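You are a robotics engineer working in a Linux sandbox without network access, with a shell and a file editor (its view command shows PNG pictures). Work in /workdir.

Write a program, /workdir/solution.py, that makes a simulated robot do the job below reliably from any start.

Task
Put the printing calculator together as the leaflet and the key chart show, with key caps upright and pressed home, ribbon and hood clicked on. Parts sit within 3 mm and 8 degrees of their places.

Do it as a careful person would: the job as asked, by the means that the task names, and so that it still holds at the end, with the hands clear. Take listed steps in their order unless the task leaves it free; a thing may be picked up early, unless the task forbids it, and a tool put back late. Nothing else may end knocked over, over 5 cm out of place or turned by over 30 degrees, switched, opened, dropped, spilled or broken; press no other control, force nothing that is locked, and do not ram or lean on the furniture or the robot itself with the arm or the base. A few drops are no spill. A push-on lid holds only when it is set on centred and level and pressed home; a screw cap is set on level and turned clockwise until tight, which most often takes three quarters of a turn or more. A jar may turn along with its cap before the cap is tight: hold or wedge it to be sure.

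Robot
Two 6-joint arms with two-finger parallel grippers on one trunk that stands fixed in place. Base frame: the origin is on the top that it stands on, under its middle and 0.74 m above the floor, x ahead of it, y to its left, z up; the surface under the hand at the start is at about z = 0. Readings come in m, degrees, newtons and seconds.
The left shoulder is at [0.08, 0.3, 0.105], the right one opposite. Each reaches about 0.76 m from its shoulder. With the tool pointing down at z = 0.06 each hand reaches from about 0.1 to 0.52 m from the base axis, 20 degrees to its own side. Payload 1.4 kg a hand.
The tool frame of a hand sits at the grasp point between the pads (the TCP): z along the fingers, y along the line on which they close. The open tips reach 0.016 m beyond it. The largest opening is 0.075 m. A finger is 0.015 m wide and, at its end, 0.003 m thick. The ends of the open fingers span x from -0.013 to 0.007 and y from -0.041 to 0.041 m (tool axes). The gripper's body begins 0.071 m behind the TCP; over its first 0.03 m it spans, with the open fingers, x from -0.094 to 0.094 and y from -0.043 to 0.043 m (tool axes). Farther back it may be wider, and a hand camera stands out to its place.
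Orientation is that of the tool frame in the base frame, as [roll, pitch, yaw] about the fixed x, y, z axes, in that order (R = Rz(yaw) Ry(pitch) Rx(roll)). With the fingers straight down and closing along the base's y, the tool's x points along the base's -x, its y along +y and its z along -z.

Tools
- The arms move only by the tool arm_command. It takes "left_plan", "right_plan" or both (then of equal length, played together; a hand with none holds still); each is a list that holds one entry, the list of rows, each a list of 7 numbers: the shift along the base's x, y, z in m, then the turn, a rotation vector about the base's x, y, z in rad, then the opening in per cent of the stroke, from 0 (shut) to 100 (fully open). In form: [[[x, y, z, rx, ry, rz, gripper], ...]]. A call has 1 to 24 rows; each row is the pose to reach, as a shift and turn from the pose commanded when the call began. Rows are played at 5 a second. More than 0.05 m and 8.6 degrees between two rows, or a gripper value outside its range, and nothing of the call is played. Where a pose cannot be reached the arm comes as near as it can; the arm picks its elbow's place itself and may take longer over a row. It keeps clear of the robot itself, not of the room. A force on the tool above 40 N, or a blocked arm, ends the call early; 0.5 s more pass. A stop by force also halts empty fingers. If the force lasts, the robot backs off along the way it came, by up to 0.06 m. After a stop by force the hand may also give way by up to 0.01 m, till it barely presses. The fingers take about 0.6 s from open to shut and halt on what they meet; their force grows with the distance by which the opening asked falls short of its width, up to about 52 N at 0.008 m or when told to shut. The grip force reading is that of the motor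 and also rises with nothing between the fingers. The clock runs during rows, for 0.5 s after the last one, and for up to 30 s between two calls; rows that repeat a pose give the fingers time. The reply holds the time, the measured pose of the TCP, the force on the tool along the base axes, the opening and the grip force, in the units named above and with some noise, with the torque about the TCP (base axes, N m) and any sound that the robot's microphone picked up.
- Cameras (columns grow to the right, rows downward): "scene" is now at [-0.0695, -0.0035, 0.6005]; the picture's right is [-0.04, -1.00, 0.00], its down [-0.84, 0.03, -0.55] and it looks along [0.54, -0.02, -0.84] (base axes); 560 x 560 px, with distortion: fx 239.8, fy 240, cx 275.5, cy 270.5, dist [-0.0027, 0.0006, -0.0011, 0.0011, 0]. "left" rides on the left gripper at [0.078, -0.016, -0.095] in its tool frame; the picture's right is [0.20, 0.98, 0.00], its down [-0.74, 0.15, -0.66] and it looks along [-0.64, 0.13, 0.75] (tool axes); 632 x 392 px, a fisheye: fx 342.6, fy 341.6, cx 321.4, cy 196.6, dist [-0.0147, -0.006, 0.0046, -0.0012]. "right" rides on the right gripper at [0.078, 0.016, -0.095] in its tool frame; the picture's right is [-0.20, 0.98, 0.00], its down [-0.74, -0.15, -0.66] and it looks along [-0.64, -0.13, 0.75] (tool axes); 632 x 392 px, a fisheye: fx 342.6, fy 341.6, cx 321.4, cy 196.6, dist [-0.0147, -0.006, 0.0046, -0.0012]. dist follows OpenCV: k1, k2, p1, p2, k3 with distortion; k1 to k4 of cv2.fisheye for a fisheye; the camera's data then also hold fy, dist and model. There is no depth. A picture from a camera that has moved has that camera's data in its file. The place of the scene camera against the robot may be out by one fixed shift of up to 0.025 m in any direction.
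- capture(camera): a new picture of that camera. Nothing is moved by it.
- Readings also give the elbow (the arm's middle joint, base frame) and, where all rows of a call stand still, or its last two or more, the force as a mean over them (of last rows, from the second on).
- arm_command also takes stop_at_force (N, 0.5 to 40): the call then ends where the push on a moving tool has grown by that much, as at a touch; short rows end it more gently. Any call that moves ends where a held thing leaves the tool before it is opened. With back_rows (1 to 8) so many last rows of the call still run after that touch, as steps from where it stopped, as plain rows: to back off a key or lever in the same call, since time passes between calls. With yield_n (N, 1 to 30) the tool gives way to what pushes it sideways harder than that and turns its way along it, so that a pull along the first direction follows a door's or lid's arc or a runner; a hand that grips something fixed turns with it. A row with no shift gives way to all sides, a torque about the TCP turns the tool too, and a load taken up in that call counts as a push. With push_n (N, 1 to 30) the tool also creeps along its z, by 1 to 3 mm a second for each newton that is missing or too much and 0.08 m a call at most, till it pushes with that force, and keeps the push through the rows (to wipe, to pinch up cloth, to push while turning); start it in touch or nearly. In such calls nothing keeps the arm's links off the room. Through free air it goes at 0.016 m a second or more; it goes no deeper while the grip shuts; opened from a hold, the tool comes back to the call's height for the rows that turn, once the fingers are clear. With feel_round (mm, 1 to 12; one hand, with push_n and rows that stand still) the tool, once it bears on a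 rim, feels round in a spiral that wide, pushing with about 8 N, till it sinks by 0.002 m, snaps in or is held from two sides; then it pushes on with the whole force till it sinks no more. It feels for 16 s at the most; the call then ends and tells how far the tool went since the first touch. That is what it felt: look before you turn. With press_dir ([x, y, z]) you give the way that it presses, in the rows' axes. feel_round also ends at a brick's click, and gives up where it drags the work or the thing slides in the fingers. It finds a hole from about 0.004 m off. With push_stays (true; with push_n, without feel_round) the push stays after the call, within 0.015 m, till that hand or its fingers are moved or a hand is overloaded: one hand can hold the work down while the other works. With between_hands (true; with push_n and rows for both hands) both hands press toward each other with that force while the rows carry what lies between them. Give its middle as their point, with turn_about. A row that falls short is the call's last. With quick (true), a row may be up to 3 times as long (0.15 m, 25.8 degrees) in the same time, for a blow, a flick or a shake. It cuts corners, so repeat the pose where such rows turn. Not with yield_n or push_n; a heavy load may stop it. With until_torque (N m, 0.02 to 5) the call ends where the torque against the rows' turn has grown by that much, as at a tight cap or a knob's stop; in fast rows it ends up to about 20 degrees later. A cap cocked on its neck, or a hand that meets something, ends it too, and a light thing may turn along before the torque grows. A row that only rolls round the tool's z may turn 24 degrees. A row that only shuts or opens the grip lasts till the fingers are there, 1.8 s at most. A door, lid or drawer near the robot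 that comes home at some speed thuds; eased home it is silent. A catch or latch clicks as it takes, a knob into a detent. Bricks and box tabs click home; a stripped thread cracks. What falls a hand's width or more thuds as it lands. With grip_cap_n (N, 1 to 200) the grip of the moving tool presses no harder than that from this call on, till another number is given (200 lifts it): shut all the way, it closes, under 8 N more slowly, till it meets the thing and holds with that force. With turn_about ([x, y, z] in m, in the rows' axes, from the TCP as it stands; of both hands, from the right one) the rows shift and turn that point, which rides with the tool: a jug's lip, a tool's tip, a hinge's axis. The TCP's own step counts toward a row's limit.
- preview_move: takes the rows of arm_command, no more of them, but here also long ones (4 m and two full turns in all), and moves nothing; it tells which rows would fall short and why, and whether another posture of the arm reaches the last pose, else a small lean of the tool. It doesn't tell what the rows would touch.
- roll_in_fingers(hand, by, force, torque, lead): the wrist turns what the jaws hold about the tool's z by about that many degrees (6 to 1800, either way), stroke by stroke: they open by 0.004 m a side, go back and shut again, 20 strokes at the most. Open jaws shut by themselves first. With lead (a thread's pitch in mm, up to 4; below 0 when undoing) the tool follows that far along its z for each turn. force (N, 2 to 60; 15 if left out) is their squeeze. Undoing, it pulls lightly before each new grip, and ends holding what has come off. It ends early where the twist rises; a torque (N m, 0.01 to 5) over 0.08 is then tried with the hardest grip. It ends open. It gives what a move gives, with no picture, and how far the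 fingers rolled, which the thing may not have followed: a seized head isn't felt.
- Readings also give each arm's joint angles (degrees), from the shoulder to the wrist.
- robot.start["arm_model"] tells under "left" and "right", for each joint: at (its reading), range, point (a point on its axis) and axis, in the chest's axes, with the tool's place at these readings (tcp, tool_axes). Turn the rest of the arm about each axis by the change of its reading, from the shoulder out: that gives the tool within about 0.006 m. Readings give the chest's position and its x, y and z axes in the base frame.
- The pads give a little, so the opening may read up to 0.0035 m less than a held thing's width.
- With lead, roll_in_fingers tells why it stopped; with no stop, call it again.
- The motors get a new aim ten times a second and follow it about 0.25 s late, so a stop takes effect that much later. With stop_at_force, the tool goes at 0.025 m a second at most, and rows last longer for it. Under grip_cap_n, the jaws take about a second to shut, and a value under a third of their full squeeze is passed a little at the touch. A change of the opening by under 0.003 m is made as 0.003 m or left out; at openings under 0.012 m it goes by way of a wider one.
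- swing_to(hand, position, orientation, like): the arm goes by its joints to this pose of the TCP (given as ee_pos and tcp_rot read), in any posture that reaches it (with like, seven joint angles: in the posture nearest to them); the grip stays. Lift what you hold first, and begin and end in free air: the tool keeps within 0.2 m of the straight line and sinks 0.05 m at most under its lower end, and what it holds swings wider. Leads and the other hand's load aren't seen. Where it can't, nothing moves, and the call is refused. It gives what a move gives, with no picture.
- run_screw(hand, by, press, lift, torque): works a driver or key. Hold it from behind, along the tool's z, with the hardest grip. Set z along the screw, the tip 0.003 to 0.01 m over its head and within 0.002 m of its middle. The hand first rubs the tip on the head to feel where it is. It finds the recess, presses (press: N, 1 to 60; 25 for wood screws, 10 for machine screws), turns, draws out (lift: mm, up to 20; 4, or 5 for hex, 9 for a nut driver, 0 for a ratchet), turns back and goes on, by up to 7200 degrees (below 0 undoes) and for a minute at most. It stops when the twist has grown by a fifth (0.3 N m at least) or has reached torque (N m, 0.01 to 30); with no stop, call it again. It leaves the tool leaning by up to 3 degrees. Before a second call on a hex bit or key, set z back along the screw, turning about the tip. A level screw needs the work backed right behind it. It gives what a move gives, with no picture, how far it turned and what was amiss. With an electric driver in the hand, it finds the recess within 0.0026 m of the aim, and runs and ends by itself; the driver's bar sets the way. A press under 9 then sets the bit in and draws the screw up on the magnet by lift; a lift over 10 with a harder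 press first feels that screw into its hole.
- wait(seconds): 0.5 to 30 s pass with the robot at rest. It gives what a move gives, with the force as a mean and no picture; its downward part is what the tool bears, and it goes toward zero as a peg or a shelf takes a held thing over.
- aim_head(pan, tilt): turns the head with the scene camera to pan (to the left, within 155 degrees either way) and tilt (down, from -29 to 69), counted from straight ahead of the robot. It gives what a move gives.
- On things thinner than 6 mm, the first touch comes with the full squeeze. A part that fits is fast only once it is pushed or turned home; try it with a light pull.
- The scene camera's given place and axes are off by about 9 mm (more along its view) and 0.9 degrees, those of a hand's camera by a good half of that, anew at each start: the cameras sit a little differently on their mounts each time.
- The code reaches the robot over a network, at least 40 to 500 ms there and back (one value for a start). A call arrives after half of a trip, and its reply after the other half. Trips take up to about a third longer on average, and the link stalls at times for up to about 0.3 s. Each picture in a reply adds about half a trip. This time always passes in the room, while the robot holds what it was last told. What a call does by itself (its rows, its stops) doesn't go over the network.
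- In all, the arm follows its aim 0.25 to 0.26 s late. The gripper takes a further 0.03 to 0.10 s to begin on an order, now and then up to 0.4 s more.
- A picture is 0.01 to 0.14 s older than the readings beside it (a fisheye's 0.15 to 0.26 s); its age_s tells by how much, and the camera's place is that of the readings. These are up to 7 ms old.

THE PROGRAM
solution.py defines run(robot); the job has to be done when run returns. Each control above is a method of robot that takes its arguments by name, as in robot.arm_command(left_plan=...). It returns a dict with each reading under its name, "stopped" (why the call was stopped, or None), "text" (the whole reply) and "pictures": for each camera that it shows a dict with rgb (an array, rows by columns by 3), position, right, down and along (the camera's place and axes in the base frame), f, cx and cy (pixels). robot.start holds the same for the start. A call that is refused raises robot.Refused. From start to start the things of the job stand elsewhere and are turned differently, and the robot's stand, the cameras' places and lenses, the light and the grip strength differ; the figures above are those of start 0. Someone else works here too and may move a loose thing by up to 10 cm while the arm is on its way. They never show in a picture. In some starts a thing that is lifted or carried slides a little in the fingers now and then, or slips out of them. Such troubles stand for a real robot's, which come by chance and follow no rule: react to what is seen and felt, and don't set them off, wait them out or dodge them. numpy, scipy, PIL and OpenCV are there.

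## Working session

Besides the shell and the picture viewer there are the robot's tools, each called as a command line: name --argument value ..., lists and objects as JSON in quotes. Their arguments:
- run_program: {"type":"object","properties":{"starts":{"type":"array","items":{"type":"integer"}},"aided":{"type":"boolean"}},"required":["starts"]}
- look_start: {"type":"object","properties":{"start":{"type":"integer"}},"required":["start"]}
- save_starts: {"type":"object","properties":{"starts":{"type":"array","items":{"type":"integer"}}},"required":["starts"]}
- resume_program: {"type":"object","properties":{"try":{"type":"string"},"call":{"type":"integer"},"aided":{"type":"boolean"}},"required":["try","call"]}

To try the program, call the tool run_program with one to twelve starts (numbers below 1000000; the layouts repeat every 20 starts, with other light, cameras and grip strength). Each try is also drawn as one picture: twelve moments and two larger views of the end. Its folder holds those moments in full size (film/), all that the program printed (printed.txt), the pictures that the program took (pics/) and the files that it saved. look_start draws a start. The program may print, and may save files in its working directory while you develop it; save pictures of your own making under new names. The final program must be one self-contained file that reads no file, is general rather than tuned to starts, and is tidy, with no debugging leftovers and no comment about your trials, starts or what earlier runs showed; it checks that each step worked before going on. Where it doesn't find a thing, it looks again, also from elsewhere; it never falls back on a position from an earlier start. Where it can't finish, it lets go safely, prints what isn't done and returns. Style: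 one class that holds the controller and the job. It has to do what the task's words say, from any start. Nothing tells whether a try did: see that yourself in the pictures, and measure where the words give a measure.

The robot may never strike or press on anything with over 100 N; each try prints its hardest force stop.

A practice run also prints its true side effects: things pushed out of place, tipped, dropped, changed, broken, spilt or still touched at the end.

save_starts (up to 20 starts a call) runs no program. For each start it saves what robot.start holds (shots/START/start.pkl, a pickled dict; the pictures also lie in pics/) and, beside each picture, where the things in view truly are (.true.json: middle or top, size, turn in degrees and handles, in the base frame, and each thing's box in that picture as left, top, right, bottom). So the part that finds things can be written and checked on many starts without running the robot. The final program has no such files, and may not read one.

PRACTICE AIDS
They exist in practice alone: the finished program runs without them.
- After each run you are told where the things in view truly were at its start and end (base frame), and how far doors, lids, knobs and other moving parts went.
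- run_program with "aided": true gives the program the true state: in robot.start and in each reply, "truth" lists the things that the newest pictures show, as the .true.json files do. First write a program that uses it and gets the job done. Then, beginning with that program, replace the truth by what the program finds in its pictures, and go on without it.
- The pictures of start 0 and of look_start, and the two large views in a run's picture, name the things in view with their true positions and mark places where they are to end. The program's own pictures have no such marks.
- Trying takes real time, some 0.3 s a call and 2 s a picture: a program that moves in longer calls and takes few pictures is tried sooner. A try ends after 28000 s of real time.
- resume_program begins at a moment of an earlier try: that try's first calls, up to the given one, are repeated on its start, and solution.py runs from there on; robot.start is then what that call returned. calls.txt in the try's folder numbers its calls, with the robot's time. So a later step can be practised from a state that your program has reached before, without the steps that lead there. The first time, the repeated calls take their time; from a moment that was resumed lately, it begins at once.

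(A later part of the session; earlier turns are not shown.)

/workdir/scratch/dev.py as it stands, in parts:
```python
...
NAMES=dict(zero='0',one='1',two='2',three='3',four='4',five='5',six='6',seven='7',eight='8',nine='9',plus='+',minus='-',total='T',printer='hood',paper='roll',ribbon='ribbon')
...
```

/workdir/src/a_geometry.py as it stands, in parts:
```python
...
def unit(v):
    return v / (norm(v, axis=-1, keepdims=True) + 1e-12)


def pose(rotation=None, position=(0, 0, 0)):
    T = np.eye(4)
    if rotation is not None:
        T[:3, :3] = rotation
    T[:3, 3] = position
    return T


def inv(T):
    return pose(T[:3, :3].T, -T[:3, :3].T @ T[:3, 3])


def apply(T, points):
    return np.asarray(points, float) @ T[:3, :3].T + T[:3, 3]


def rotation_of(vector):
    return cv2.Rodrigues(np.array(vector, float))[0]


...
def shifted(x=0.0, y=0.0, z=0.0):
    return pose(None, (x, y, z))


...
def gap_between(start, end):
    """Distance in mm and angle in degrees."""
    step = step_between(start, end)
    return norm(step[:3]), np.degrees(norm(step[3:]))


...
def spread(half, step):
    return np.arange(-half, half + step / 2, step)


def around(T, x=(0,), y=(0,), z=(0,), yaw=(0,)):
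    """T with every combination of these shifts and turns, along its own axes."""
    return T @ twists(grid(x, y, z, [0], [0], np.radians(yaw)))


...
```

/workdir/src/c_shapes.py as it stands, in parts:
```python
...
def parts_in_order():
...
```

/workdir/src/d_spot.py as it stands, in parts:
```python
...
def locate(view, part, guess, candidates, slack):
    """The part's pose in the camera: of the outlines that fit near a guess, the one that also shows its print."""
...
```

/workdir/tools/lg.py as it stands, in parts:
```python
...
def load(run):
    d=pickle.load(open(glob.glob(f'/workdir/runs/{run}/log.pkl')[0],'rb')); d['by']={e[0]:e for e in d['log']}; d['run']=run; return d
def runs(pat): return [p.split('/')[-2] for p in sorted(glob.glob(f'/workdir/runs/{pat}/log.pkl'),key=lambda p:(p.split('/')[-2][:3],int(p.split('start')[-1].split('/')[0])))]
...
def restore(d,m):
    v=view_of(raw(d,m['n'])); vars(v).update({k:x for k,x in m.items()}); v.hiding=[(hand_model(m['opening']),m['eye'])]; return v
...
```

```bash
cd /workdir && grep -n -A22 'def press_home' scratch/src017/e_job.py; cat > scratch/k1.py <<'E'
import sys; sys.path.insert(0,'/workdir/tools')
from lg import *
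import re
for run in runs('019*'):
    d=load(run); print(run)
    for n,name,k,r in d['log']:
        if name=='arm_command':
            p=[v for kk,v in k.items() if kk.endswith('plan')][0][0]
            if len(p)==14 and abs(p[-1][2])<1e-9 and p[5][2]<-0.002:
                h=[kk for kk in k if kk.endswith('plan')][0][:-5]
                before=d['by'][n-1][3]
                print('  ',n,h[0],(np.array(p[5][:3])*1000).round(1),np.degrees(p[5][3:6]).round(1),'snap' if 'snap' in r['text'] else '----',before[h+'_ft_force'],r[h+'_ft_force'],((np.array(r[h+'_ee_pos'])-before[h+'_ee_pos'])*1000).round(1))
E
python scratch/k1.py | awk 'NR<75'
```

```text
423:    def press_home(self, arm, part):
424-        """Presses till the part clicks, and eases off again; the soft arm turns travel into force."""
425-        for travel in (part.press, 1.6 * part.press) if part.press else ():
426-            self.command(arm, [DOWN * travel * share for share in (0.2, 0.4, 0.6, 0.8, 1, 1, 1, 1, 1, 0.6, 0.3, 0, 0)])
427-            if arm.held.clicked:
428-                break
429-        return arm.held.clicked or not part.press
430-
431-    def let_go(self, arm):
432-        self.command(arm, [-4 * DOWN] * 3)
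433-        hold, arm.held = arm.held, None
434-        self.set_grip(arm, hold.width + 9)
435-        self.rise(arm, 35)
436-
437-    def sits_right(self, arm, part):
438-        view = self.look(arm)
439-        if self.register(view):
440-            self.learn(arm, view)
441-        seat = view.frame @ part.seat
442-        found = locate(view, part, seat, poses_near(seat, 4), (3, 3, 1, 0.03, 0.03, 0.1))
443-        distance, angle = gap_between(seat, found.pose)
444-        return found.share + found.match > 0.9 and distance < 3 and angle < 8
445-
019_start2Traceback (most recent call last):
  File "/workdir/scratch/k1.py", line 12, in <module>
    print('  ',n,h[0],(np.array(p[5][:3])*1000).round(1),np.degrees(p[5][3:6]).round(1),'snap' if 'snap' in r['text'] else '----',before[h+'_ft_force'],r[h+'_ft_force'],((np.array(r[h+'_ee_pos'])-before[h+'_ee_pos'])*1000).round(1))
                                                                                                                                  ~~~~~~^^^^^^^^^^^^^^^
KeyError: 'right_ft_force'
```

```bash
cd /workdir && sed -i "s/before=d\['by'\]\[n-1\]\[3\]/before=next(d['by'][m][3] for m in range(n-1,0,-1) if d['by'][m][1]=='arm_command')/" scratch/k1.py && python scratch/k1.py | sed 's/  */ /g' | awk 'NR<100'; grep -n 'press=' scratch/src017/c_shapes.py
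```

```text
019_start2
 47 r [-10.7 -18.6 -60.9] [-8. 5.3 -0.1] ---- [2.4, 1.6, 7.1] [-0.1, -1.5, 2.0] [-0.7 0.5 0.5]
 48 r [-16.6 -27.7 -79.9] [-11. 7.2 -0. ] ---- [-0.1, -1.5, 2.0] [0.7, -0.8, 4.0] [ 0.3 -0.1 -0.3]
 51 r [-12.6 -21.4 -60.8] [-8.6 5.7 -0. ] snap [2.5, 1.9, 6.4] [0.5, -1.7, 2.6] [-0.6 0.3 -1.3]
 73 r [-18.5 -17.4 -60.5] [-7.2 7.6 0.2] snap [-1.1, 0.0, 5.6] [2.4, 3.2, 3.4] [-0.4 0.7 -1. ]
 121 l [ -3.5 -5.9 -28.2] [-0.2 2.7 0.1] snap [0.6, -1.5, 4.4] [-0.8, 0.0, 3.7] [-0.2 -0.2 -0.7]
 144 r [ -6.8 -14.6 -34.4] [-5.7 2.9 -0. ] snap [1.2, 1.6, 4.0] [0.7, -0.7, 0.8] [ 0.7 -0.4 -0.6]
 169 l [ -6.1 12.6 -32.9] [5.1 2.7 0.1] snap [0.8, -0.7, 2.8] [0.2, 1.3, 0.7] [-0.4 -0.3 -1.1]
 191 l [ -6.5 13.7 -37.5] [5.7 3. 0.1] snap [-0.4, 0.2, 0.9] [0.4, -0.6, 0.8] [-0.3 -0.1 -2.3]
 211 l [ -5.9 12.1 -24.8] [4.4 2.2 0.1] snap [0.7, -0.5, 6.0] [0.5, 1.6, 4.2] [-0.4 0. -1. ]
 233 l [ -3.8 11.9 -27.6] [4.6 1.7 0.1] snap [-0.3, -1.0, 7.7] [-0.2, -0.6, 5.6] [-0.3 -0.3 -1.1]
 259 r [ -3.9 3.4 -29.5] [-0.7 2.5 -0. ] snap [-0.1, 1.9, 2.4] [1.1, 1.5, 2.3] [ 0.3 0.2 -0.8]
 282 l [ -3.5 13.7 -35.1] [5.6 1.8 0. ] snap [1.1, -1.6, 3.6] [2.8, -2.7, 3.0] [-0.6 0. -1. ]
 302 l [ -4. 12. -22.8] [4.2 1.5 0.1] snap [-0.2, -1.3, 7.5] [2.2, 0.6, 6.1] [-1.3 -0.2 -0.7]
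 325 r [ -4.6 -15.3 -30.1] [-5.5 1.8 -0. ] ---- [-0.4, 1.0, 3.5] [0.1, -0.5, 4.7] [ 0.1 -0.1 -0.2]
 326 r [ -8. -25.6 -46.3] [-8.7 2.7 0. ] ---- [0.1, -0.5, 4.7] [0.4, 0.1, 4.2] [-0.5 0.4 0. ]
 329 r [ -5.3 -16.1 -30.1] [-5.6 1.9 -0. ] ---- [-0.3, 1.4, 4.8] [0.9, 0.5, 4.3] [-0.4 0.2 -0.1]
 330 r [ -9.3 -27.2 -46.3] [-9. 3.1 0. ] ---- [0.9, 0.5, 4.3] [0.2, -0.1, 3.2] [0.1 0. 0.1]
 333 r [ -5.5 -15.9 -30.1] [-5.6 2. -0. ] ---- [1.0, 0.9, 4.1] [0.3, -0.7, 2.1] [-0.2 0. -0.1]
 334 r [ -9.4 -26.6 -46.1] [-8.9 3.1 0. ] ---- [0.3, -0.7, 2.1] [0.4, 0.0, 3.0] [-0.3 0.5 0. ]
 341 r [ -5.1 -14.8 -30. ] [-5.3 1.9 -0.1] ---- [0.4, 0.5, 4.8] [-0.3, 1.0, 4.1] [-0.4 0.1 0.1]
 342 r [ -8.7 -25.4 -46.1] [-8.6 3. -0. ] ---- [-0.3, 1.0, 4.1] [-0.1, 0.0, 4.0] [-0.8 0.5 0. ]
 345 r [ -6.8 -16.4 -30. ] [-5.6 2.4 -0. ] ---- [0.1, 0.9, 4.7] [-1.0, 0.4, 3.8] [-0.2 0.1 0. ]
 346 r [-11.5 -28.2 -46.1] [-9.2 3.7 0. ] ---- [-1.0, 0.4, 3.8] [1.1, -0.5, 4.1] [-0.2 0.2 0. ]
 349 r [ -6.7 -16.2 -30. ] [-5.6 2.3 -0. ] ---- [-0.1, 0.9, 3.6] [1.0, -0.3, 4.7] [-0.2 0. -0.2]
 350 r [-11.6 -27.8 -46. ] [-9.1 3.7 0. ] ---- [1.0, -0.3, 4.7] [1.2, -1.5, 3.0] [-0.5 0.3 0.1]
 353 r [ -6.7 -16.1 -30. ] [-5.6 2.3 -0. ] ---- [0.1, 0.6, 3.9] [0.9, 0.3, 4.5] [-0.3 0.3 -0.1]
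 354 r [-10.7 -26.5 -46. ] [-8.8 3.5 -0. ] ---- [0.9, 0.3, 4.5] [-1.1, -4.0, 1.1] [-0.8 0.7 -0.1]
 357 r [ -6.6 -16.2 -30.1] [-5.6 2.3 -0. ] ---- [0.5, -0.1, 4.3] [-0.4, 0.0, 4.0] [0. 0.1 0. ]
 358 r [-10.8 -26.4 -46. ] [-8.8 3.6 -0. ] ---- [-0.4, 0.0, 4.0] [0.8, -0.2, 3.3] [-0.3 0.1 -0.1]
 361 r [ -6.3 -15.6 -29.9] [-5.5 2.2 -0.1] ---- [0.9, 0.8, 3.5] [0.4, -0.7, 5.0] [-0.1 0. -0.1]
 362 r [-10.7 -26.3 -46. ] [-8.7 3.5 -0. ] ---- [0.4, -0.7, 5.0] [0.7, -0.7, 3.9] [-0.7 0.1 0.2]
 390 r [ 5.5 -9.9 -31.8] [-4.6 -1.1 0.2] snap [1.5, 0.1, 3.8] [-0.6, -1.0, 0.9] [ 0.7 -0.6 -1. ]
 411 l [ -3.9 14.4 -28.6] [5.2 1.5 0. ] snap [1.2, -0.3, 3.9] [-0.2, 0.3, 3.6] [-0.1 0. -1.2]
 431 l [ -3.1 14.2 -33.1] [5.5 1.4 0. ] snap [0.2, -1.1, 3.7] [0.6, -0.4, 2.3] [-0.2 0.2 -1.2]
 452 l [ -3.9 14. -23.7] [4.7 1.3 0.1] snap [0.9, -1.0, 6.2] [0.3, -0.2, 2.8] [-0.6 -0.3 -1.1]
019_start3
 47 r [ -52.8 -54.9 -100.7] [-17.1 16.9 1.4] snap [0.6, 0.7, 1.6] [-1.2, -4.8, -0.3] [-1.5 0.4 -2.1]
 74 r [ -46.8 -68.7 -102. ] [-21.1 13.9 -1.1] snap [1.8, 0.3, 3.4] [0.0, -0.7, 1.2] [-0.6 -0.1 -2.2]
 119 l [-11.1 -3.1 -26.3] [-0.5 4.6 0.1] snap [0.6, 0.5, 4.0] [-0.9, 0.4, 2.1] [-0.3 0.3 -1.3]
 152 r [-23.8 -26.4 -59.2] [-9.4 8.3 0.8] snap [1.2, 1.4, 1.2] [-0.7, -2.5, -2.3] [-0.3 0.4 -3.4]
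 175 l [-13.4 11.6 -29.1] [4.1 4.7 0. ] snap [-0.9, 0.2, 3.5] [0.3, 0.3, 1.5] [ 0.3 0.1 -1. ]
 197 l [-11.4 12.9 -32.1] [4.7 4.3 0. ] snap [0.1, 0.1, 2.1] [-2.1, 1.4, 0.6] [ 0. 0.6 -1.4]
 219 l [-13.5 9.6 -22.3] [3.1 4.3 0.1] snap [0.0, 0.4, 3.6] [0.9, 0.2, 0.7] [ 0.3 0.1 -1. ]
 241 l [-12.1 10.8 -24. ] [3.6 4. 0.1] snap [-1.4, -0.2, 3.0] [0.0, 0.1, 0.2] [-0.4 -0.6 -0.9]
 264 r [-16.7 -25.3 -48.2] [-8.6 5.7 0.3] snap [1.2, 1.8, 4.3] [-0.2, -1.7, 0.3] [ 0.8 -0.5 -1.3]
 285 l [-12.6 14.2 -29.4] [4.8 4.2 0. ] snap [1.5, -1.0, 3.7] [-0.1, -0.1, 3.3] [ 0. -0.4 -1.1]
 305 l [-11.8 10. -19.7] [3.1 3.6 0.1] snap [0.7, -0.3, 8.2] [-1.9, 0.2, 1.5] [-0.1 -0.4 -1.1]
 330 r [-14.2 -26.3 -49.9] [-9.1 4.9 0.4] snap [2.2, 2.1, 3.0] [-0.5, -0.7, 0.2] [ 1.2 -0.6 -1.3]
 351 l [-11.5 13.7 -23.7] [4.3 3.6 0. ] snap [0.3, 0.8, 4.7] [0.1, 1.2, 2.0] [ 0.2 0.2 -1. ]
 371 l [ -8.5 13.9 -26.6] [4.7 2.9 0. ] snap [-0.4, 0.1, 5.5] [0.4, 0.3, 4.9] [ 0.3 0.2 -1. ]
 394 l [ 3.8 7.2 -20.4] [ 3. -0.6 -0.2] ---- [-0.2, -0.8, 5.5] [1.3, -0.1, 6.3] [-0.1 -0.1 -0.1]
 395 l [ 5.4 11.7 -31.7] [ 4.7 -1. -0.3] ---- [1.3, -0.1, 6.3] [0.1, -0.1, 5.2] [0.1 0.1 0. ]
 398 l [ 3.5 7.1 -20.2] [ 2.9 -0.5 -0.2] ---- [0.6, -1.2, 5.4] [-1.8, 0.9, 4.2] [-0.1 0. 0.1]
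 399 l [ 4.9 11.9 -31.5] [ 4.7 -0.8 -0.3] ---- [-1.8, 0.9, 4.2] [-0.1, -0.5, 4.4] [-0.1 0.4 -0.7]
 402 l [ 3.6 7. -20.2] [ 2.9 -0.6 -0.2] snap [-0.3, 0.4, 5.4] [-0.5, 0.3, 3.5] [ 0.4 -0.3 -1. ]
019_start7
 47 r [-19. -25.2 -61.1] [-9.3 7.2 0. ] snap [0.0, -0.2, 3.8] [-1.4, -1.3, 1.0] [-0.3 0.1 -1.2]
 67 r [-25.2 -22. -62.5] [-8.3 9.2 -0.1] snap [0.3, 1.6, 4.0] [0.8, 1.8, 2.9] [ 0. -0.4 -1.1]
 115 l [ -7.5 1.7 -28. ] [ 1.7 3.4 -0. ] snap [1.3, -1.1, 4.0] [0.1, -1.2, 2.8] [ 0.2 -0.1 -1.1]
 153 r [ -8.3 -14.6 -34.6] [-5.7 3.3 -0. ] snap [0.2, 1.4, 3.7] [-0.5, 0.0, 1.4] [ 0. -0.3 -1.1]
 174 l [ -9.3 20.3 -35.2] [ 7. 3.3 -0.1] snap [0.9, -1.3, 4.9] [0.7, -0.1, 1.6] [-0.2 -0.1 -0.9]
 196 l [ -9.2 21.1 -39.8] [ 7.6 3.4 -0.1] snap [-1.0, -0.7, 3.4] [-1.1, 1.0, -0.2] [-0.6 -0.3 -1. ]
 216 l [-10.2 19.8 -26.7] [ 6.2 3.1 -0.1] snap [0.9, -0.6, 6.0] [-0.4, -0.4, 3.2] [ 0.3 0.6 -0.9]
 236 l [ -9.2 20.3 -29.6] [ 6.6 2.9 -0.1] snap [0.1, 1.3, 3.9] [1.9, -2.0, 3.6] [ 1.3 1. -1.1]
 259 r [ -7.2 1.3 -30.6] [-1.3 3.4 -0.2] snap [0.6, 1.1, 4.0] [0.6, 2.0, 2.7] [ 0. -0.2 -1.3]
 280 l [ -7.3 22.1 -37.6] [ 7.6 2.6 -0.1] snap [0.8, -1.1, 4.7] [-0.5, 0.5, 2.5] [ 0. 0.4 -1. ]
 302 l [ -8.1 20.6 -24.8] [ 6.3 2.3 -0.1] snap [-0.4, 0.2, 3.4] [0.6, 0.1, 3.5] [ 0.5 -0.2 -1.4]
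 323 r [ -5.9 -16.2 -30.5] [-5.7 2.1 -0. ] snap [-0.3, 0.9, 4.2] [-0.4, 0.1, 2.6] [-0.3 0. -1.1]
 346 l [ -6.6 22.4 -31. ] [ 7.2 2. -0.1] snap [-0.5, 1.0, 5.5] [1.2, -3.0, 3.6] [-0.2 -0.1 -0.8]
 366 l [ -4.3 21.3 -35.4] [ 7.3 1.5 -0.1] snap [0.3, -0.7, 3.5] [-1.0, 0.5, 3.2] [-0.6 -0.1 -1.2]
 392 l [ -3.5 4.1 -24.8] [ 2.3 1.6 -0.1] snap [0.9, -1.5, 5.2] [-1.6, 1.2, 2.9] [ 0.4 0.3 -1.3]
019_start9
 49 r [-49.4 -49.6 -98.6] [-15.9 16.2 1. ] snap [1.1, 2.3, 1.5] [2.8, 4.8, 2.1] [-0.3 0.1 -0.4]
 69 r [ -50.3 -70. -105.5] [-21.4 15.1 -1.4] snap [0.8, 1.6, 2.1] [-1.7, -1.2, -2.0] [ 0.1 -0.8 -2. ]
 112 l [ -4.9 -7.1 -26.5] [-1.5 3.2 0.1] snap [-0.6, -0.9, 6.1] [0.0, -0.8, 3.6] [-0.5 0.2 -1. ]
 133 r [-24.1 -26.2 -59.2] [-9.3 8.4 0.8] snap [0.2, -0.3, 2.3] [-0.8, -1.1, 0.8] [ 0. 0. -1.]
 154 l [ -7.2 7.7 -28.1] [3.2 3.3 0.1] snap [2.0, 0.0, 4.4] [0.1, 0.5, 1.7] [ 0.3 0.5 -1. ]
 178 l [ -6.2 8.4 -31.4] [3.7 3.1 0.1] snap [0.8, -0.4, 3.0] [0.4, -1.0, 2.1] [-0.1 0. -1. ]
 202 l [ -8.1 6.7 -21.5] [2.4 3. 0.1] snap [0.1, -0.4, 5.7] [0.4, 0.4, 4.0] [ 0.1 0.1 -1.1]
 222 l [ -9. 7.8 -23.4] [2.9 3.4 0.1] ---- [-0.3, -0.3, 8.0] [1.2, 1.2, 2.3] [ 0.9 -0.6 -0.5]
 223 l [-16.4 13.7 -36.3] [4.7 5.6 0.2] snap [1.2, 1.2, 2.3] [0.2, 0.6, 1.6] [ 0.9 0.3 -5.5]
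 248 r [-17.3 -23.4 -48.1] [-8.1 6. 0.3] snap [0.7, -0.2, 1.9] [1.6, 2.7, 0.9] [-0.4 0.5 -1. ]
 269 l [ -5.4 9.3 -28.5] [3.8 2.5 0.1] snap [1.6, -1.7, 5.1] [-0.8, 0.8, 1.2] [-0.2 -0.2 -1.3]
 297 l [ -6.7 7. -19.2] [2.5 2.4 0.1] snap [1.2, 0.0, 7.0] [-0.6, 0.3, 3.9] [ 0.3 0.5 -1.1]
 318 r [-14.8 -23.2 -49.6] [-8.4 5.2 0.2] snap [0.1, 1.0, 2.5] [-0.3, -0.4, -0.1] [-0.8 0.3 -1.4]
 339 l [ -6.3 9.1 -22.6] [3.3 2.3 0.1] snap [0.4, -0.4, 6.7] [0.3, -0.3, 3.0] [ 0.1 -0.2 -1. ]
 359 l [ -5.4 10.1 -25.8] [3.8 2.2 0.1] snap [0.4, 0.3, 5.1] [-0.5, 2.1, 3.4] [-0.9 -0.5 -1.2]
 382 l [ 7.9 4. -21. ] [ 2.2 -1.6 -0.2] ---- [0.3, 0.0, 4.9] [0.4, -0.1, 3.7] [-0.7 -0.2 -0.6]
 383 l [ 11.5 6.9 -32.6] [ 3.5 -2.3 -0.3] ---- [0.4, -0.1, 3.7] [0.4, -1.0, 4.5] [0.4 0.3 0. ]
 386 l [ 8.1 3.6 -21. ] [ 2.1 -1.6 -0.2] ---- [0.2, -0.3, 4.8] [0.0, 0.1, 4.3] [-0.2 0. -0.1]
 387 l [ 11.7 6.2 -32.7] [ 3.3 -2.4 -0.2] ---- [0.0, 0.1, 4.3] [-0.4, 0.2, 5.4] [ 0. 0.1 -0.2]
 390 l [ 7.7 3.7 -20.9] [ 2.1 -1.5 -0.2] ---- [0.8, -0.5, 5.1] [2.1, -0.1, 5.4] [-1. -0.6 -0.2]
 391 l [ 11.9 5.8 -32.7] [ 3.2 -2.4 -0.2] ---- [2.1, -0.1, 5.4] [1.2, -0.1, 4.8] [ 0.3 0.5 -0.3]
 394 l [ 8.1 3.3 -21. ] [ 2. -1.6 -0.2] ---- [0.1, -0.7, 4.7] [0.2, -0.1, 4.1] [-0.1 0. -0.4]
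 395 l [ 11.8 5.9 -32.7] [ 3.3 -2.4 -0.2] ---- [0.2, -0.1, 4.1] [1.1, -0.1, 4.3] [-0.3 -0.3 -0.2]
 398 l [ 7.7 3.5 -20.9] [ 2.1 -1.5 -0.1] ---- [1.6, -1.1, 5.4] [0.7, -1.1, 2.0] [-0.3 -0.3 0.1]
 399 l [ 11.6 6. -32.6] [ 3.3 -2.4 -0.2] ---- [0.7, -1.1, 2.0] [1.2, 0.0, 4.2] [ 0.4 0.5 -0.2]
 402 l [ 7.7 3.7 -20.9] [ 2.1 -1.5 -0.1] ---- [0.7, -0.7, 4.4] [0.8, -0.1, 2.3] [-0.4 -0.7 -0.1]
145:                     label=(5, 8), tips=6, hover=17, entry=6.3, press=34),
147:                     label=(8, 42), tips=10, hover=23, entry=7.5, press=34),
149:                     tips=17, hover=41, entry=10, gate=26, press=0, squeeze=30)]
153:                          label=(6.5, 6), tips=3, hover=13, entry=6, press=20)
```

```bash
cd /workdir && cat tools/sv.py | head -30; python tools/sv.py -z 019_start2 324,340,389 019_start9 381,397,458
```

```text
"""sv.py [-z] run n,n,n [run n,n ...]: hand views with the fitted models drawn in"""
import sys; sys.path.insert(0,'/workdir/tools')
from lg import *
C=calculator_model(); P={p.name:p for p in parts_in_order()}
def draw(d,m,zoom=0,marks=True):
    v=restore(d,m); k=3 if zoom else 1
    im=cv2.resize(bright(raw(d,m['n'])['rgb']),None,fx=k,fy=k,interpolation=cv2.INTER_CUBIC)
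    def dots(model,T,col,hid):
        for q in visible_edges(v,model,T,hid).pixels: cv2.circle(im,tuple(int(x) for x in (q+.5)*k),1 if zoom else 0,col,-1)
    hid=list(v.hiding)
    if marks:
        if m['by']!='scan' and 'located' in m: dots(P[m['name']].model,m['located'].pose,(0,255,0),hid); hid.append((P[m['name']].model,m['located'].pose))
        if 'found' in m: dots(C,m['found'].pose,(255,255,0),hid+[(P[n].model,v.frame@P[n].seat) for n in m['fitted']])
        for s in m.get('fresh',[]): dots(P[s.shape].model,v.frame@s.pose,(0,255,0) if s.best>.65 else (0,0,255),hid)
    if zoom:
        c=(project(v,m['located'].pose[:3,3] if m['by']!='scan' and 'located' in m else apply(m['eye'],[0,0,12]))*k).astype(int); im=im[max(0,c[1]-160):c[1]+160,max(0,c[0]-210):c[0]+210]
    return label(np.ascontiguousarray(im[::-1,::-1]),f"{d['run']} {m['n']} {m['by']}")
if __name__=='__main__':
    a=sys.argv[1:]; zoom=a[0]=='-z'; a=a[zoom:]; ims=[]
    for r,ns in zip(a[::2],a[1::2]):
        d=load(r); ns=[int(x) for x in ns.split(',')]
        ims+=[draw(d,m,zoom) for m in d['views'] if m['n'] in ns]
    mont(ims,3 if zoom else 2,'/workdir/scratch/o.png')
```

View /workdir/scratch/o.png

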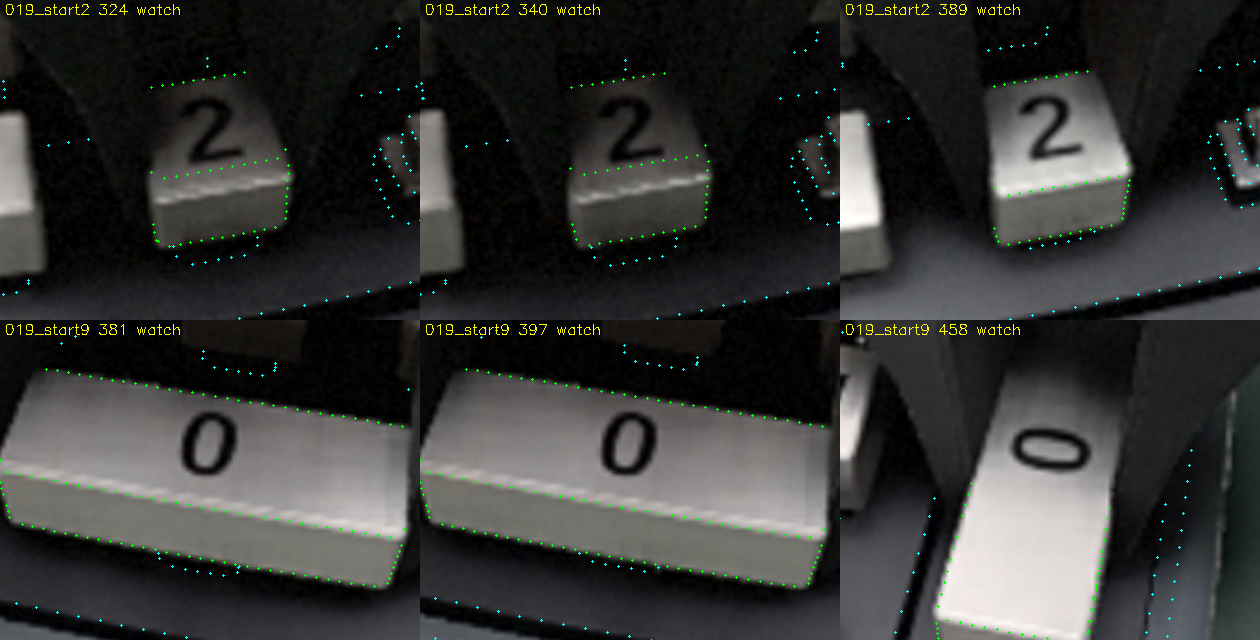

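```bash
cd /workdir && python - <<'E'
import sys; sys.path.insert(0,'/workdir/tools')
from lg import *
d=load('019_start2')
for n in range(309,320):
    _,name,k,r=d['by'][n]
    print(n,name,r.get('right_opening'),r.get('right_ft_force'),r.get('right_ee_pos'),r.get('right_tcp_rot'),[ (t['centre'],t.get('tilt'),t['foot_top_z']) for t in r.get('truth',[]) if t['name'].startswith('two')])
print([m['n'] for m in d['views'] if 305<m['n']<325])
E
python tools/sv.py -z 019_start2 311,314,318,320,322,383
```

```text
309 preview_move None None None None [([0.205, -0.17, 0.011], 0, [0.004, 0.017])]
310 arm_command 0.0414 [0.0, 0.6, -0.6] [0.2031, -0.1754, 0.0591] [179.0, 10.5, -86.3] [([0.205, -0.17, 0.011], 0, [0.004, 0.017])]
311 capture None None None None [([0.205, -0.17, 0.011], 0, [0.004, 0.017])]
312 arm_command 0.0414 [-0.6, 0.6, -0.3] [0.2025, -0.1742, 0.0409] [178.5, 10.1, -86.1] [([0.205, -0.17, 0.011], 0, [0.004, 0.017])]
313 arm_command 0.0414 [-0.1, 0.1, 1.4] [0.2036, -0.1723, 0.0213] [179.0, 10.3, -86.0] [([0.205, -0.17, 0.011], 0, [0.004, 0.017])]
314 capture None None None None [([0.205, -0.17, 0.011], 0, [0.004, 0.017])]
315 arm_command 0.0163 [0.0, -0.6, 2.7] [0.201, -0.173, 0.0216] [178.3, 10.0, -85.9] [([0.202, -0.171, 0.012], 10, [0.004, 0.02])]
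316 arm_command 0.0163 [1.2, -0.9, 0.0] [0.2026, -0.173, 0.0371] [178.6, 10.0, -85.9] [([0.203, -0.171, 0.027], 10, [0.019, 0.035])]
317 arm_command 0.0163 [0.3, 0.0, 0.2] [0.2315, 0.0194, 0.0874] [-180.0, 8.8, 178.6] [([0.229, 0.021, 0.075], 10, [0.067, 0.083])]
318 capture None None None None [([0.229, 0.021, 0.075], 10, [0.067, 0.083])]
319 arm_command 0.0163 [0.8, 1.1, -0.5] [0.2248, 0.0185, 0.0713] [-179.6, 9.2, 178.3] [([0.223, 0.02, 0.059], 11, [0.051, 0.067])]
[306, 311, 314, 318, 320, 322, 324]
```

View /workdir/scratch/o.png

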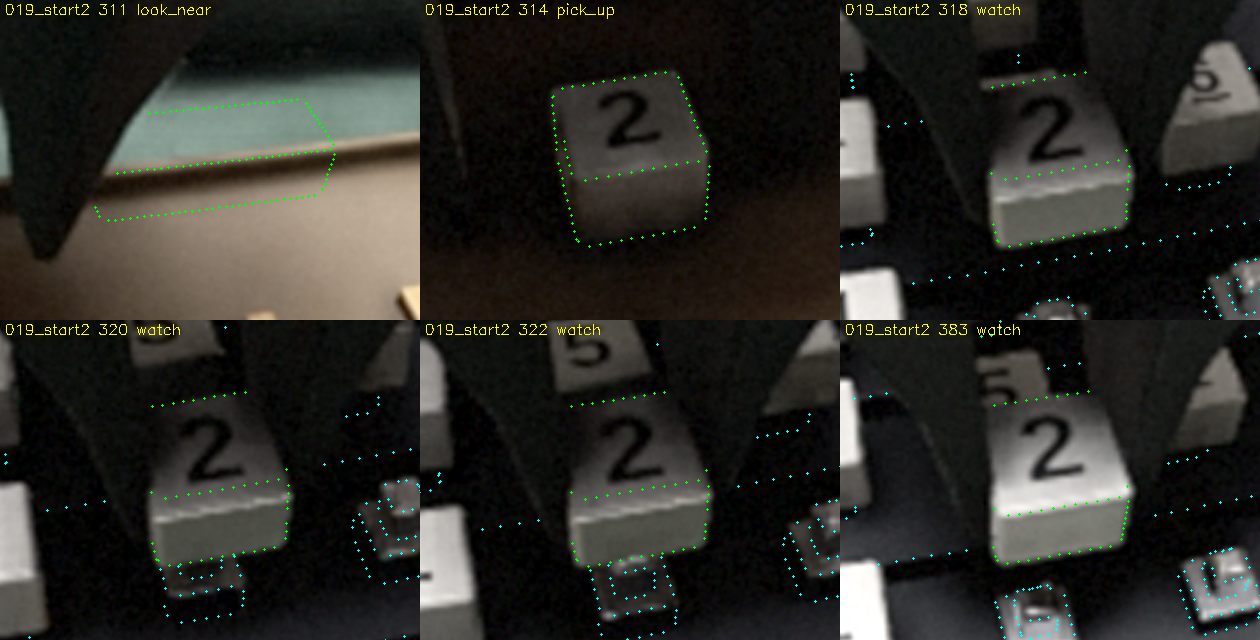

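```bash
cd /workdir && cat > scratch/k2.py <<'E'
import sys; sys.path.insert(0,'/workdir/tools')
from lg import *
from multiprocessing import Pool
P={p.name:p for p in parts_in_order()}
INV={v:k for k,v in NAMES.items()}
def one(run):
    d=load(run); out=[]; last=None
    for m in d['views']:
        if m['by']=='pick_up': last=None
        if m['by']!='watch' or 'guess' not in m: continue
        first=last is None; last=m
        v=restore(d,m); part=P[m['name']]; eye=m['eye']; expected=m['guess']; in_hand=inv(eye)@expected
        sight = unit(expected[:3, 3]) @ expected[:3, :3]
        slack = np.diag(np.repeat([4, 0.03], 3) ** 2)
        slack[:3, :3] -= (4 ** 2 - 0.3 ** 2) * np.outer(sight, sight)
        found = locate(v, part, expected, eye @ around(np.eye(4), spread(4, 1)) @ in_hand, slack)
        res=[]
        for tilt in (-24,-12,12,24):
            T=expected@shifted(*apply(inv(in_hand),[0,0,0])*0)
            ax=inv(in_hand)[:3,1]
            T=expected@pose(rotation_of(ax*np.radians(tilt)))
            s2=slack.copy(); s2[3:,3:]+=0.12**2*np.outer(ax,ax)
            f=locate(v,part,T,eye@around(np.eye(4),spread(4,1),z=spread(3,1))@inv(eye)@T,s2); res.append(f)
        b=max(res,key=lambda f:f.share+f.match)
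        tr=[t.get('tilt') for t in d['by'][m['n']][3].get('truth',[]) if t['name'].split()[0]==INV[part.name] and 'tray' not in t['name']]
        tl=lambda f:np.degrees(np.arccos(min(1,(inv(m['frame'])@f.pose)[2,2])))
        out.append((run,m['n'],part.name,first,found.share,found.match,tl(found),b.share,b.match,tl(b),gap_between(found.pose,b.pose),tr[0] if tr else -1))
    return out
if __name__=='__main__':
    R=sum(Pool(2).map(one,runs('019*')+runs('017*')),[])
    pickle.dump(R,open('scratch/k2.pkl','wb'))
    print(len(R))
    for r in R:
        if r[7]+r[8]>r[4]+r[5]+0.08 and r[10][1]>4 or (r[11] or 0)>5: print(r[0],r[1],r[2],r[3],'narrow %.2f %.2f tilt %.0f | wide %.2f %.2f tilt %.0f'%r[4:10],'gap %.1f %.0f'%r[10],'true',r[11])
E
time python scratch/k2.py
```

```text
711
019_start2 318 2 True narrow 0.76 0.89 tilt 0 | wide 0.91 0.88 tilt 8 gap 0.2 9 true 10
019_start2 320 2 False narrow 0.68 0.87 tilt 0 | wide 0.96 0.80 tilt 15 gap 0.5 15 true 11
019_start2 322 2 False narrow 0.65 0.89 tilt 0 | wide 0.89 0.87 tilt 9 gap 0.2 9 true 10
019_start2 324 2 False narrow 0.69 0.88 tilt 1 | wide 0.77 0.88 tilt 10 gap 0.3 10 true 10
019_start2 328 2 False narrow 0.63 0.89 tilt 0 | wide 0.80 0.87 tilt 11 gap 0.3 11 true 11
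019_start2 332 2 False narrow 0.67 0.89 tilt 1 | wide 0.87 0.78 tilt 16 gap 0.5 16 true 11
019_start2 336 2 False narrow 0.69 0.89 tilt 1 | wide 0.86 0.87 tilt 10 gap 0.2 9 true 10
019_start2 338 2 False narrow 0.67 0.89 tilt 1 | wide 0.89 0.77 tilt 14 gap 0.3 15 true 10
019_start2 340 2 False narrow 0.86 0.83 tilt 2 | wide 0.82 0.87 tilt 11 gap 0.1 13 true 11
019_start2 344 2 False narrow 0.78 0.86 tilt 0 | wide 0.89 0.87 tilt 12 gap 0.2 12 true 13
019_start2 348 2 False narrow 0.76 0.87 tilt 0 | wide 0.95 0.78 tilt 17 gap 0.3 17 true 12
019_start2 352 2 False narrow 0.78 0.86 tilt 0 | wide 0.91 0.80 tilt 17 gap 0.3 17 true 12
019_start2 356 2 False narrow 0.74 0.88 tilt 0 | wide 0.91 0.87 tilt 12 gap 0.1 12 true 12
019_start2 360 2 False narrow 0.85 0.85 tilt 1 | wide 0.85 0.87 tilt 12 gap 0.1 12 true 12
019_start2 364 2 False narrow 0.74 0.88 tilt 1 | wide 0.87 0.87 tilt 12 gap 0.1 11 true 12
019_start3 168 9 True narrow 0.76 0.80 tilt 0 | wide 0.87 0.78 tilt 5 gap 0.7 5 true 0
017_start8 191 4 False narrow 0.76 0.81 tilt 1 | wide 1.00 0.80 tilt 8 gap 0.3 7 true 0
017_start9 139 roll False narrow 0.54 0.54 tilt 1 | wide 0.64 0.64 tilt 6 gap 0.6 5 true 1
017_start9 141 roll False narrow 0.53 0.53 tilt 1 | wide 0.60 0.60 tilt 4 gap 1.0 4 true 1
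017_start9 145 roll False narrow 0.50 0.50 tilt 1 | wide 0.60 0.60 tilt 5 gap 0.7 5 true 1
real	1m24.324s
user	2m25.871s
sys	0m1.994s
```

```bash
cd /workdir && cat > scratch/p3.py <<'E'
def run(robot):
    import pickle
    d=pickle.load(open('/workdir/runs/019_start9/log.pkl','rb')) if False else None
    def tell(r):
        print(r['left_ee_pos'],r['left_tcp_rot'],r['left_ft_force'],r['left_torque'],[l for l in r['text'].split('\n') if 'heard' in l],[(t['name'][:5],t['foot_top_z'],t.get('tilt')) for t in r.get('truth',[]) if t['name'].split()[0] in ('zero','one','three','two')])
    step=np.r_[np.array([7.9,4,-21])/1000,np.radians([2.2,-1.6,-0.2])]
    for k in range(4):
        tell(robot.arm_command(left_plan=[[[*map(float,step*s*0.5),0] for s in (0.5,1,1,1)]]))
        tell(robot.capture(camera='left'))
E
cat src/a_geometry.py scratch/p3.py > solution.py
```

```text
(no output)
```

resume_program --try "019_start9" --call 381 --aided true

```text
start 9: the program crashed; ended at 803 s after 2 calls; force stops 0; side effects: tenkey zero is still touched; tenkey one is still touched; picture: runs/020_start9/film.png
truly, at the start (base frame, m): paper roll middle [0.34, -0.085, 0.028], turned -90.0 degrees; zero key cap middle [0.227, 0.347, 0.011], turned -98.0 degrees; one key cap middle [0.345, 0.347, 0.011], turned -91.0 degrees; two key cap middle [0.255, -0.07, 0.011], turned 6.0 degrees; three key cap middle [0.405, 0.288, 0.011], turned -94.0 degrees; four key cap middle [0.285, 0.347, 0.011], turned -177.0 degrees; five key cap middle [0.405, 0.408, 0.011], turned -97.0 degrees; six key cap middle [0.255, -0.19, 0.011], turned -90.0 degrees; seven key cap middle [0.345, 0.287, 0.011], turned 7.0 degrees; eight key cap middle [0.255, -0.13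, 0.011], turned -93.0 degrees; nine key cap middle [0.345, 0.407, 0.011], turned -176.0 degrees; total key cap middle [0.285, 0.287, 0.011], turned -96.0 degrees; plus key cap middle [0.405, 0.348, 0.011], turned -89.0 degrees; minus key cap middle [0.285, 0.407, 0.011], turned 8.0 degrees; ribbon cassette middle [0.34, -0.185, 0.012], turned -90.0 degrees; printer hood middle [0.423, -0.13, 0.016], turned -90.0 degrees
truly, at the end (base frame, m): paper roll middle [0.457, 0.1, 0.078], turned -91.0 degrees; zero key cap middle [0.245, 0.121, 0.042], turned -90.0 degrees; one key cap middle [0.276, 0.152, 0.046], turned -90.0 degrees; two key cap middle [0.276, 0.121, 0.046], turned -90.0 degrees; three key cap middle [0.276, 0.09, 0.046], turned -90.0 degrees; four key cap middle [0.307, 0.152, 0.052], turned -90.0 degrees; five key cap middle [0.307, 0.121, 0.052], turned -90.0 degrees; six key cap middle [0.307, 0.09, 0.052], turned -90.0 degrees; seven key cap middle [0.338, 0.152, 0.058], turned -90.0 degrees; eight key cap middle [0.338, 0.121, 0.058], turned -90.0 degrees; nine key cap middle [0.338, 0.09, 0.058], turned -90.0 degrees; total key cap middle [0.276, 0.05, 0.046], turned -90.0 degrees; plus key cap middle [0.307, 0.05, 0.052], turned -90.0 degrees; minus key cap middle [0.338, 0.05, 0.058], turned -90.0 degrees; printer hood middle [0.389, 0.1, 0.062], turned -90.0 degrees; printing calculator middle [0.35, 0.1, 0.045], turned -90.0 degrees
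[0.2483, 0.1263, 0.0524] [-179.9, -4.8, 179.9] [-1.2, -0.1, 10.1] [0.26, -0.27, -0.01] [] [('zero ', [0.035, 0.049], 2), ('one k', [0.039, 0.052], 0), ('two k', [0.039, 0.052], 0), ('three', [0.039, 0.052], 0)]
Traceback (most recent call last):
  File "solution.py", line 175, in run
    tell(robot.capture(camera='left'))
    ~~~~^^^^^^^^^^^^^^^^^^^^^^^^^^^^^^
  File "solution.py", line 171, in tell
    print(r['left_ee_pos'],r['left_tcp_rot'],r['left_ft_force'],r['left_torque'],[l for l in r['text'].split('\n') if 'heard' in l],[(t['name'][:5],t['foot_top_z'],t.get('tilt')) for t in r.get('truth',[]) if t['name'].split()[0] in ('zero','one','three','two')])
          ~^^^^^^^^^^^^^^^
KeyError: 'left_ee_pos'
```

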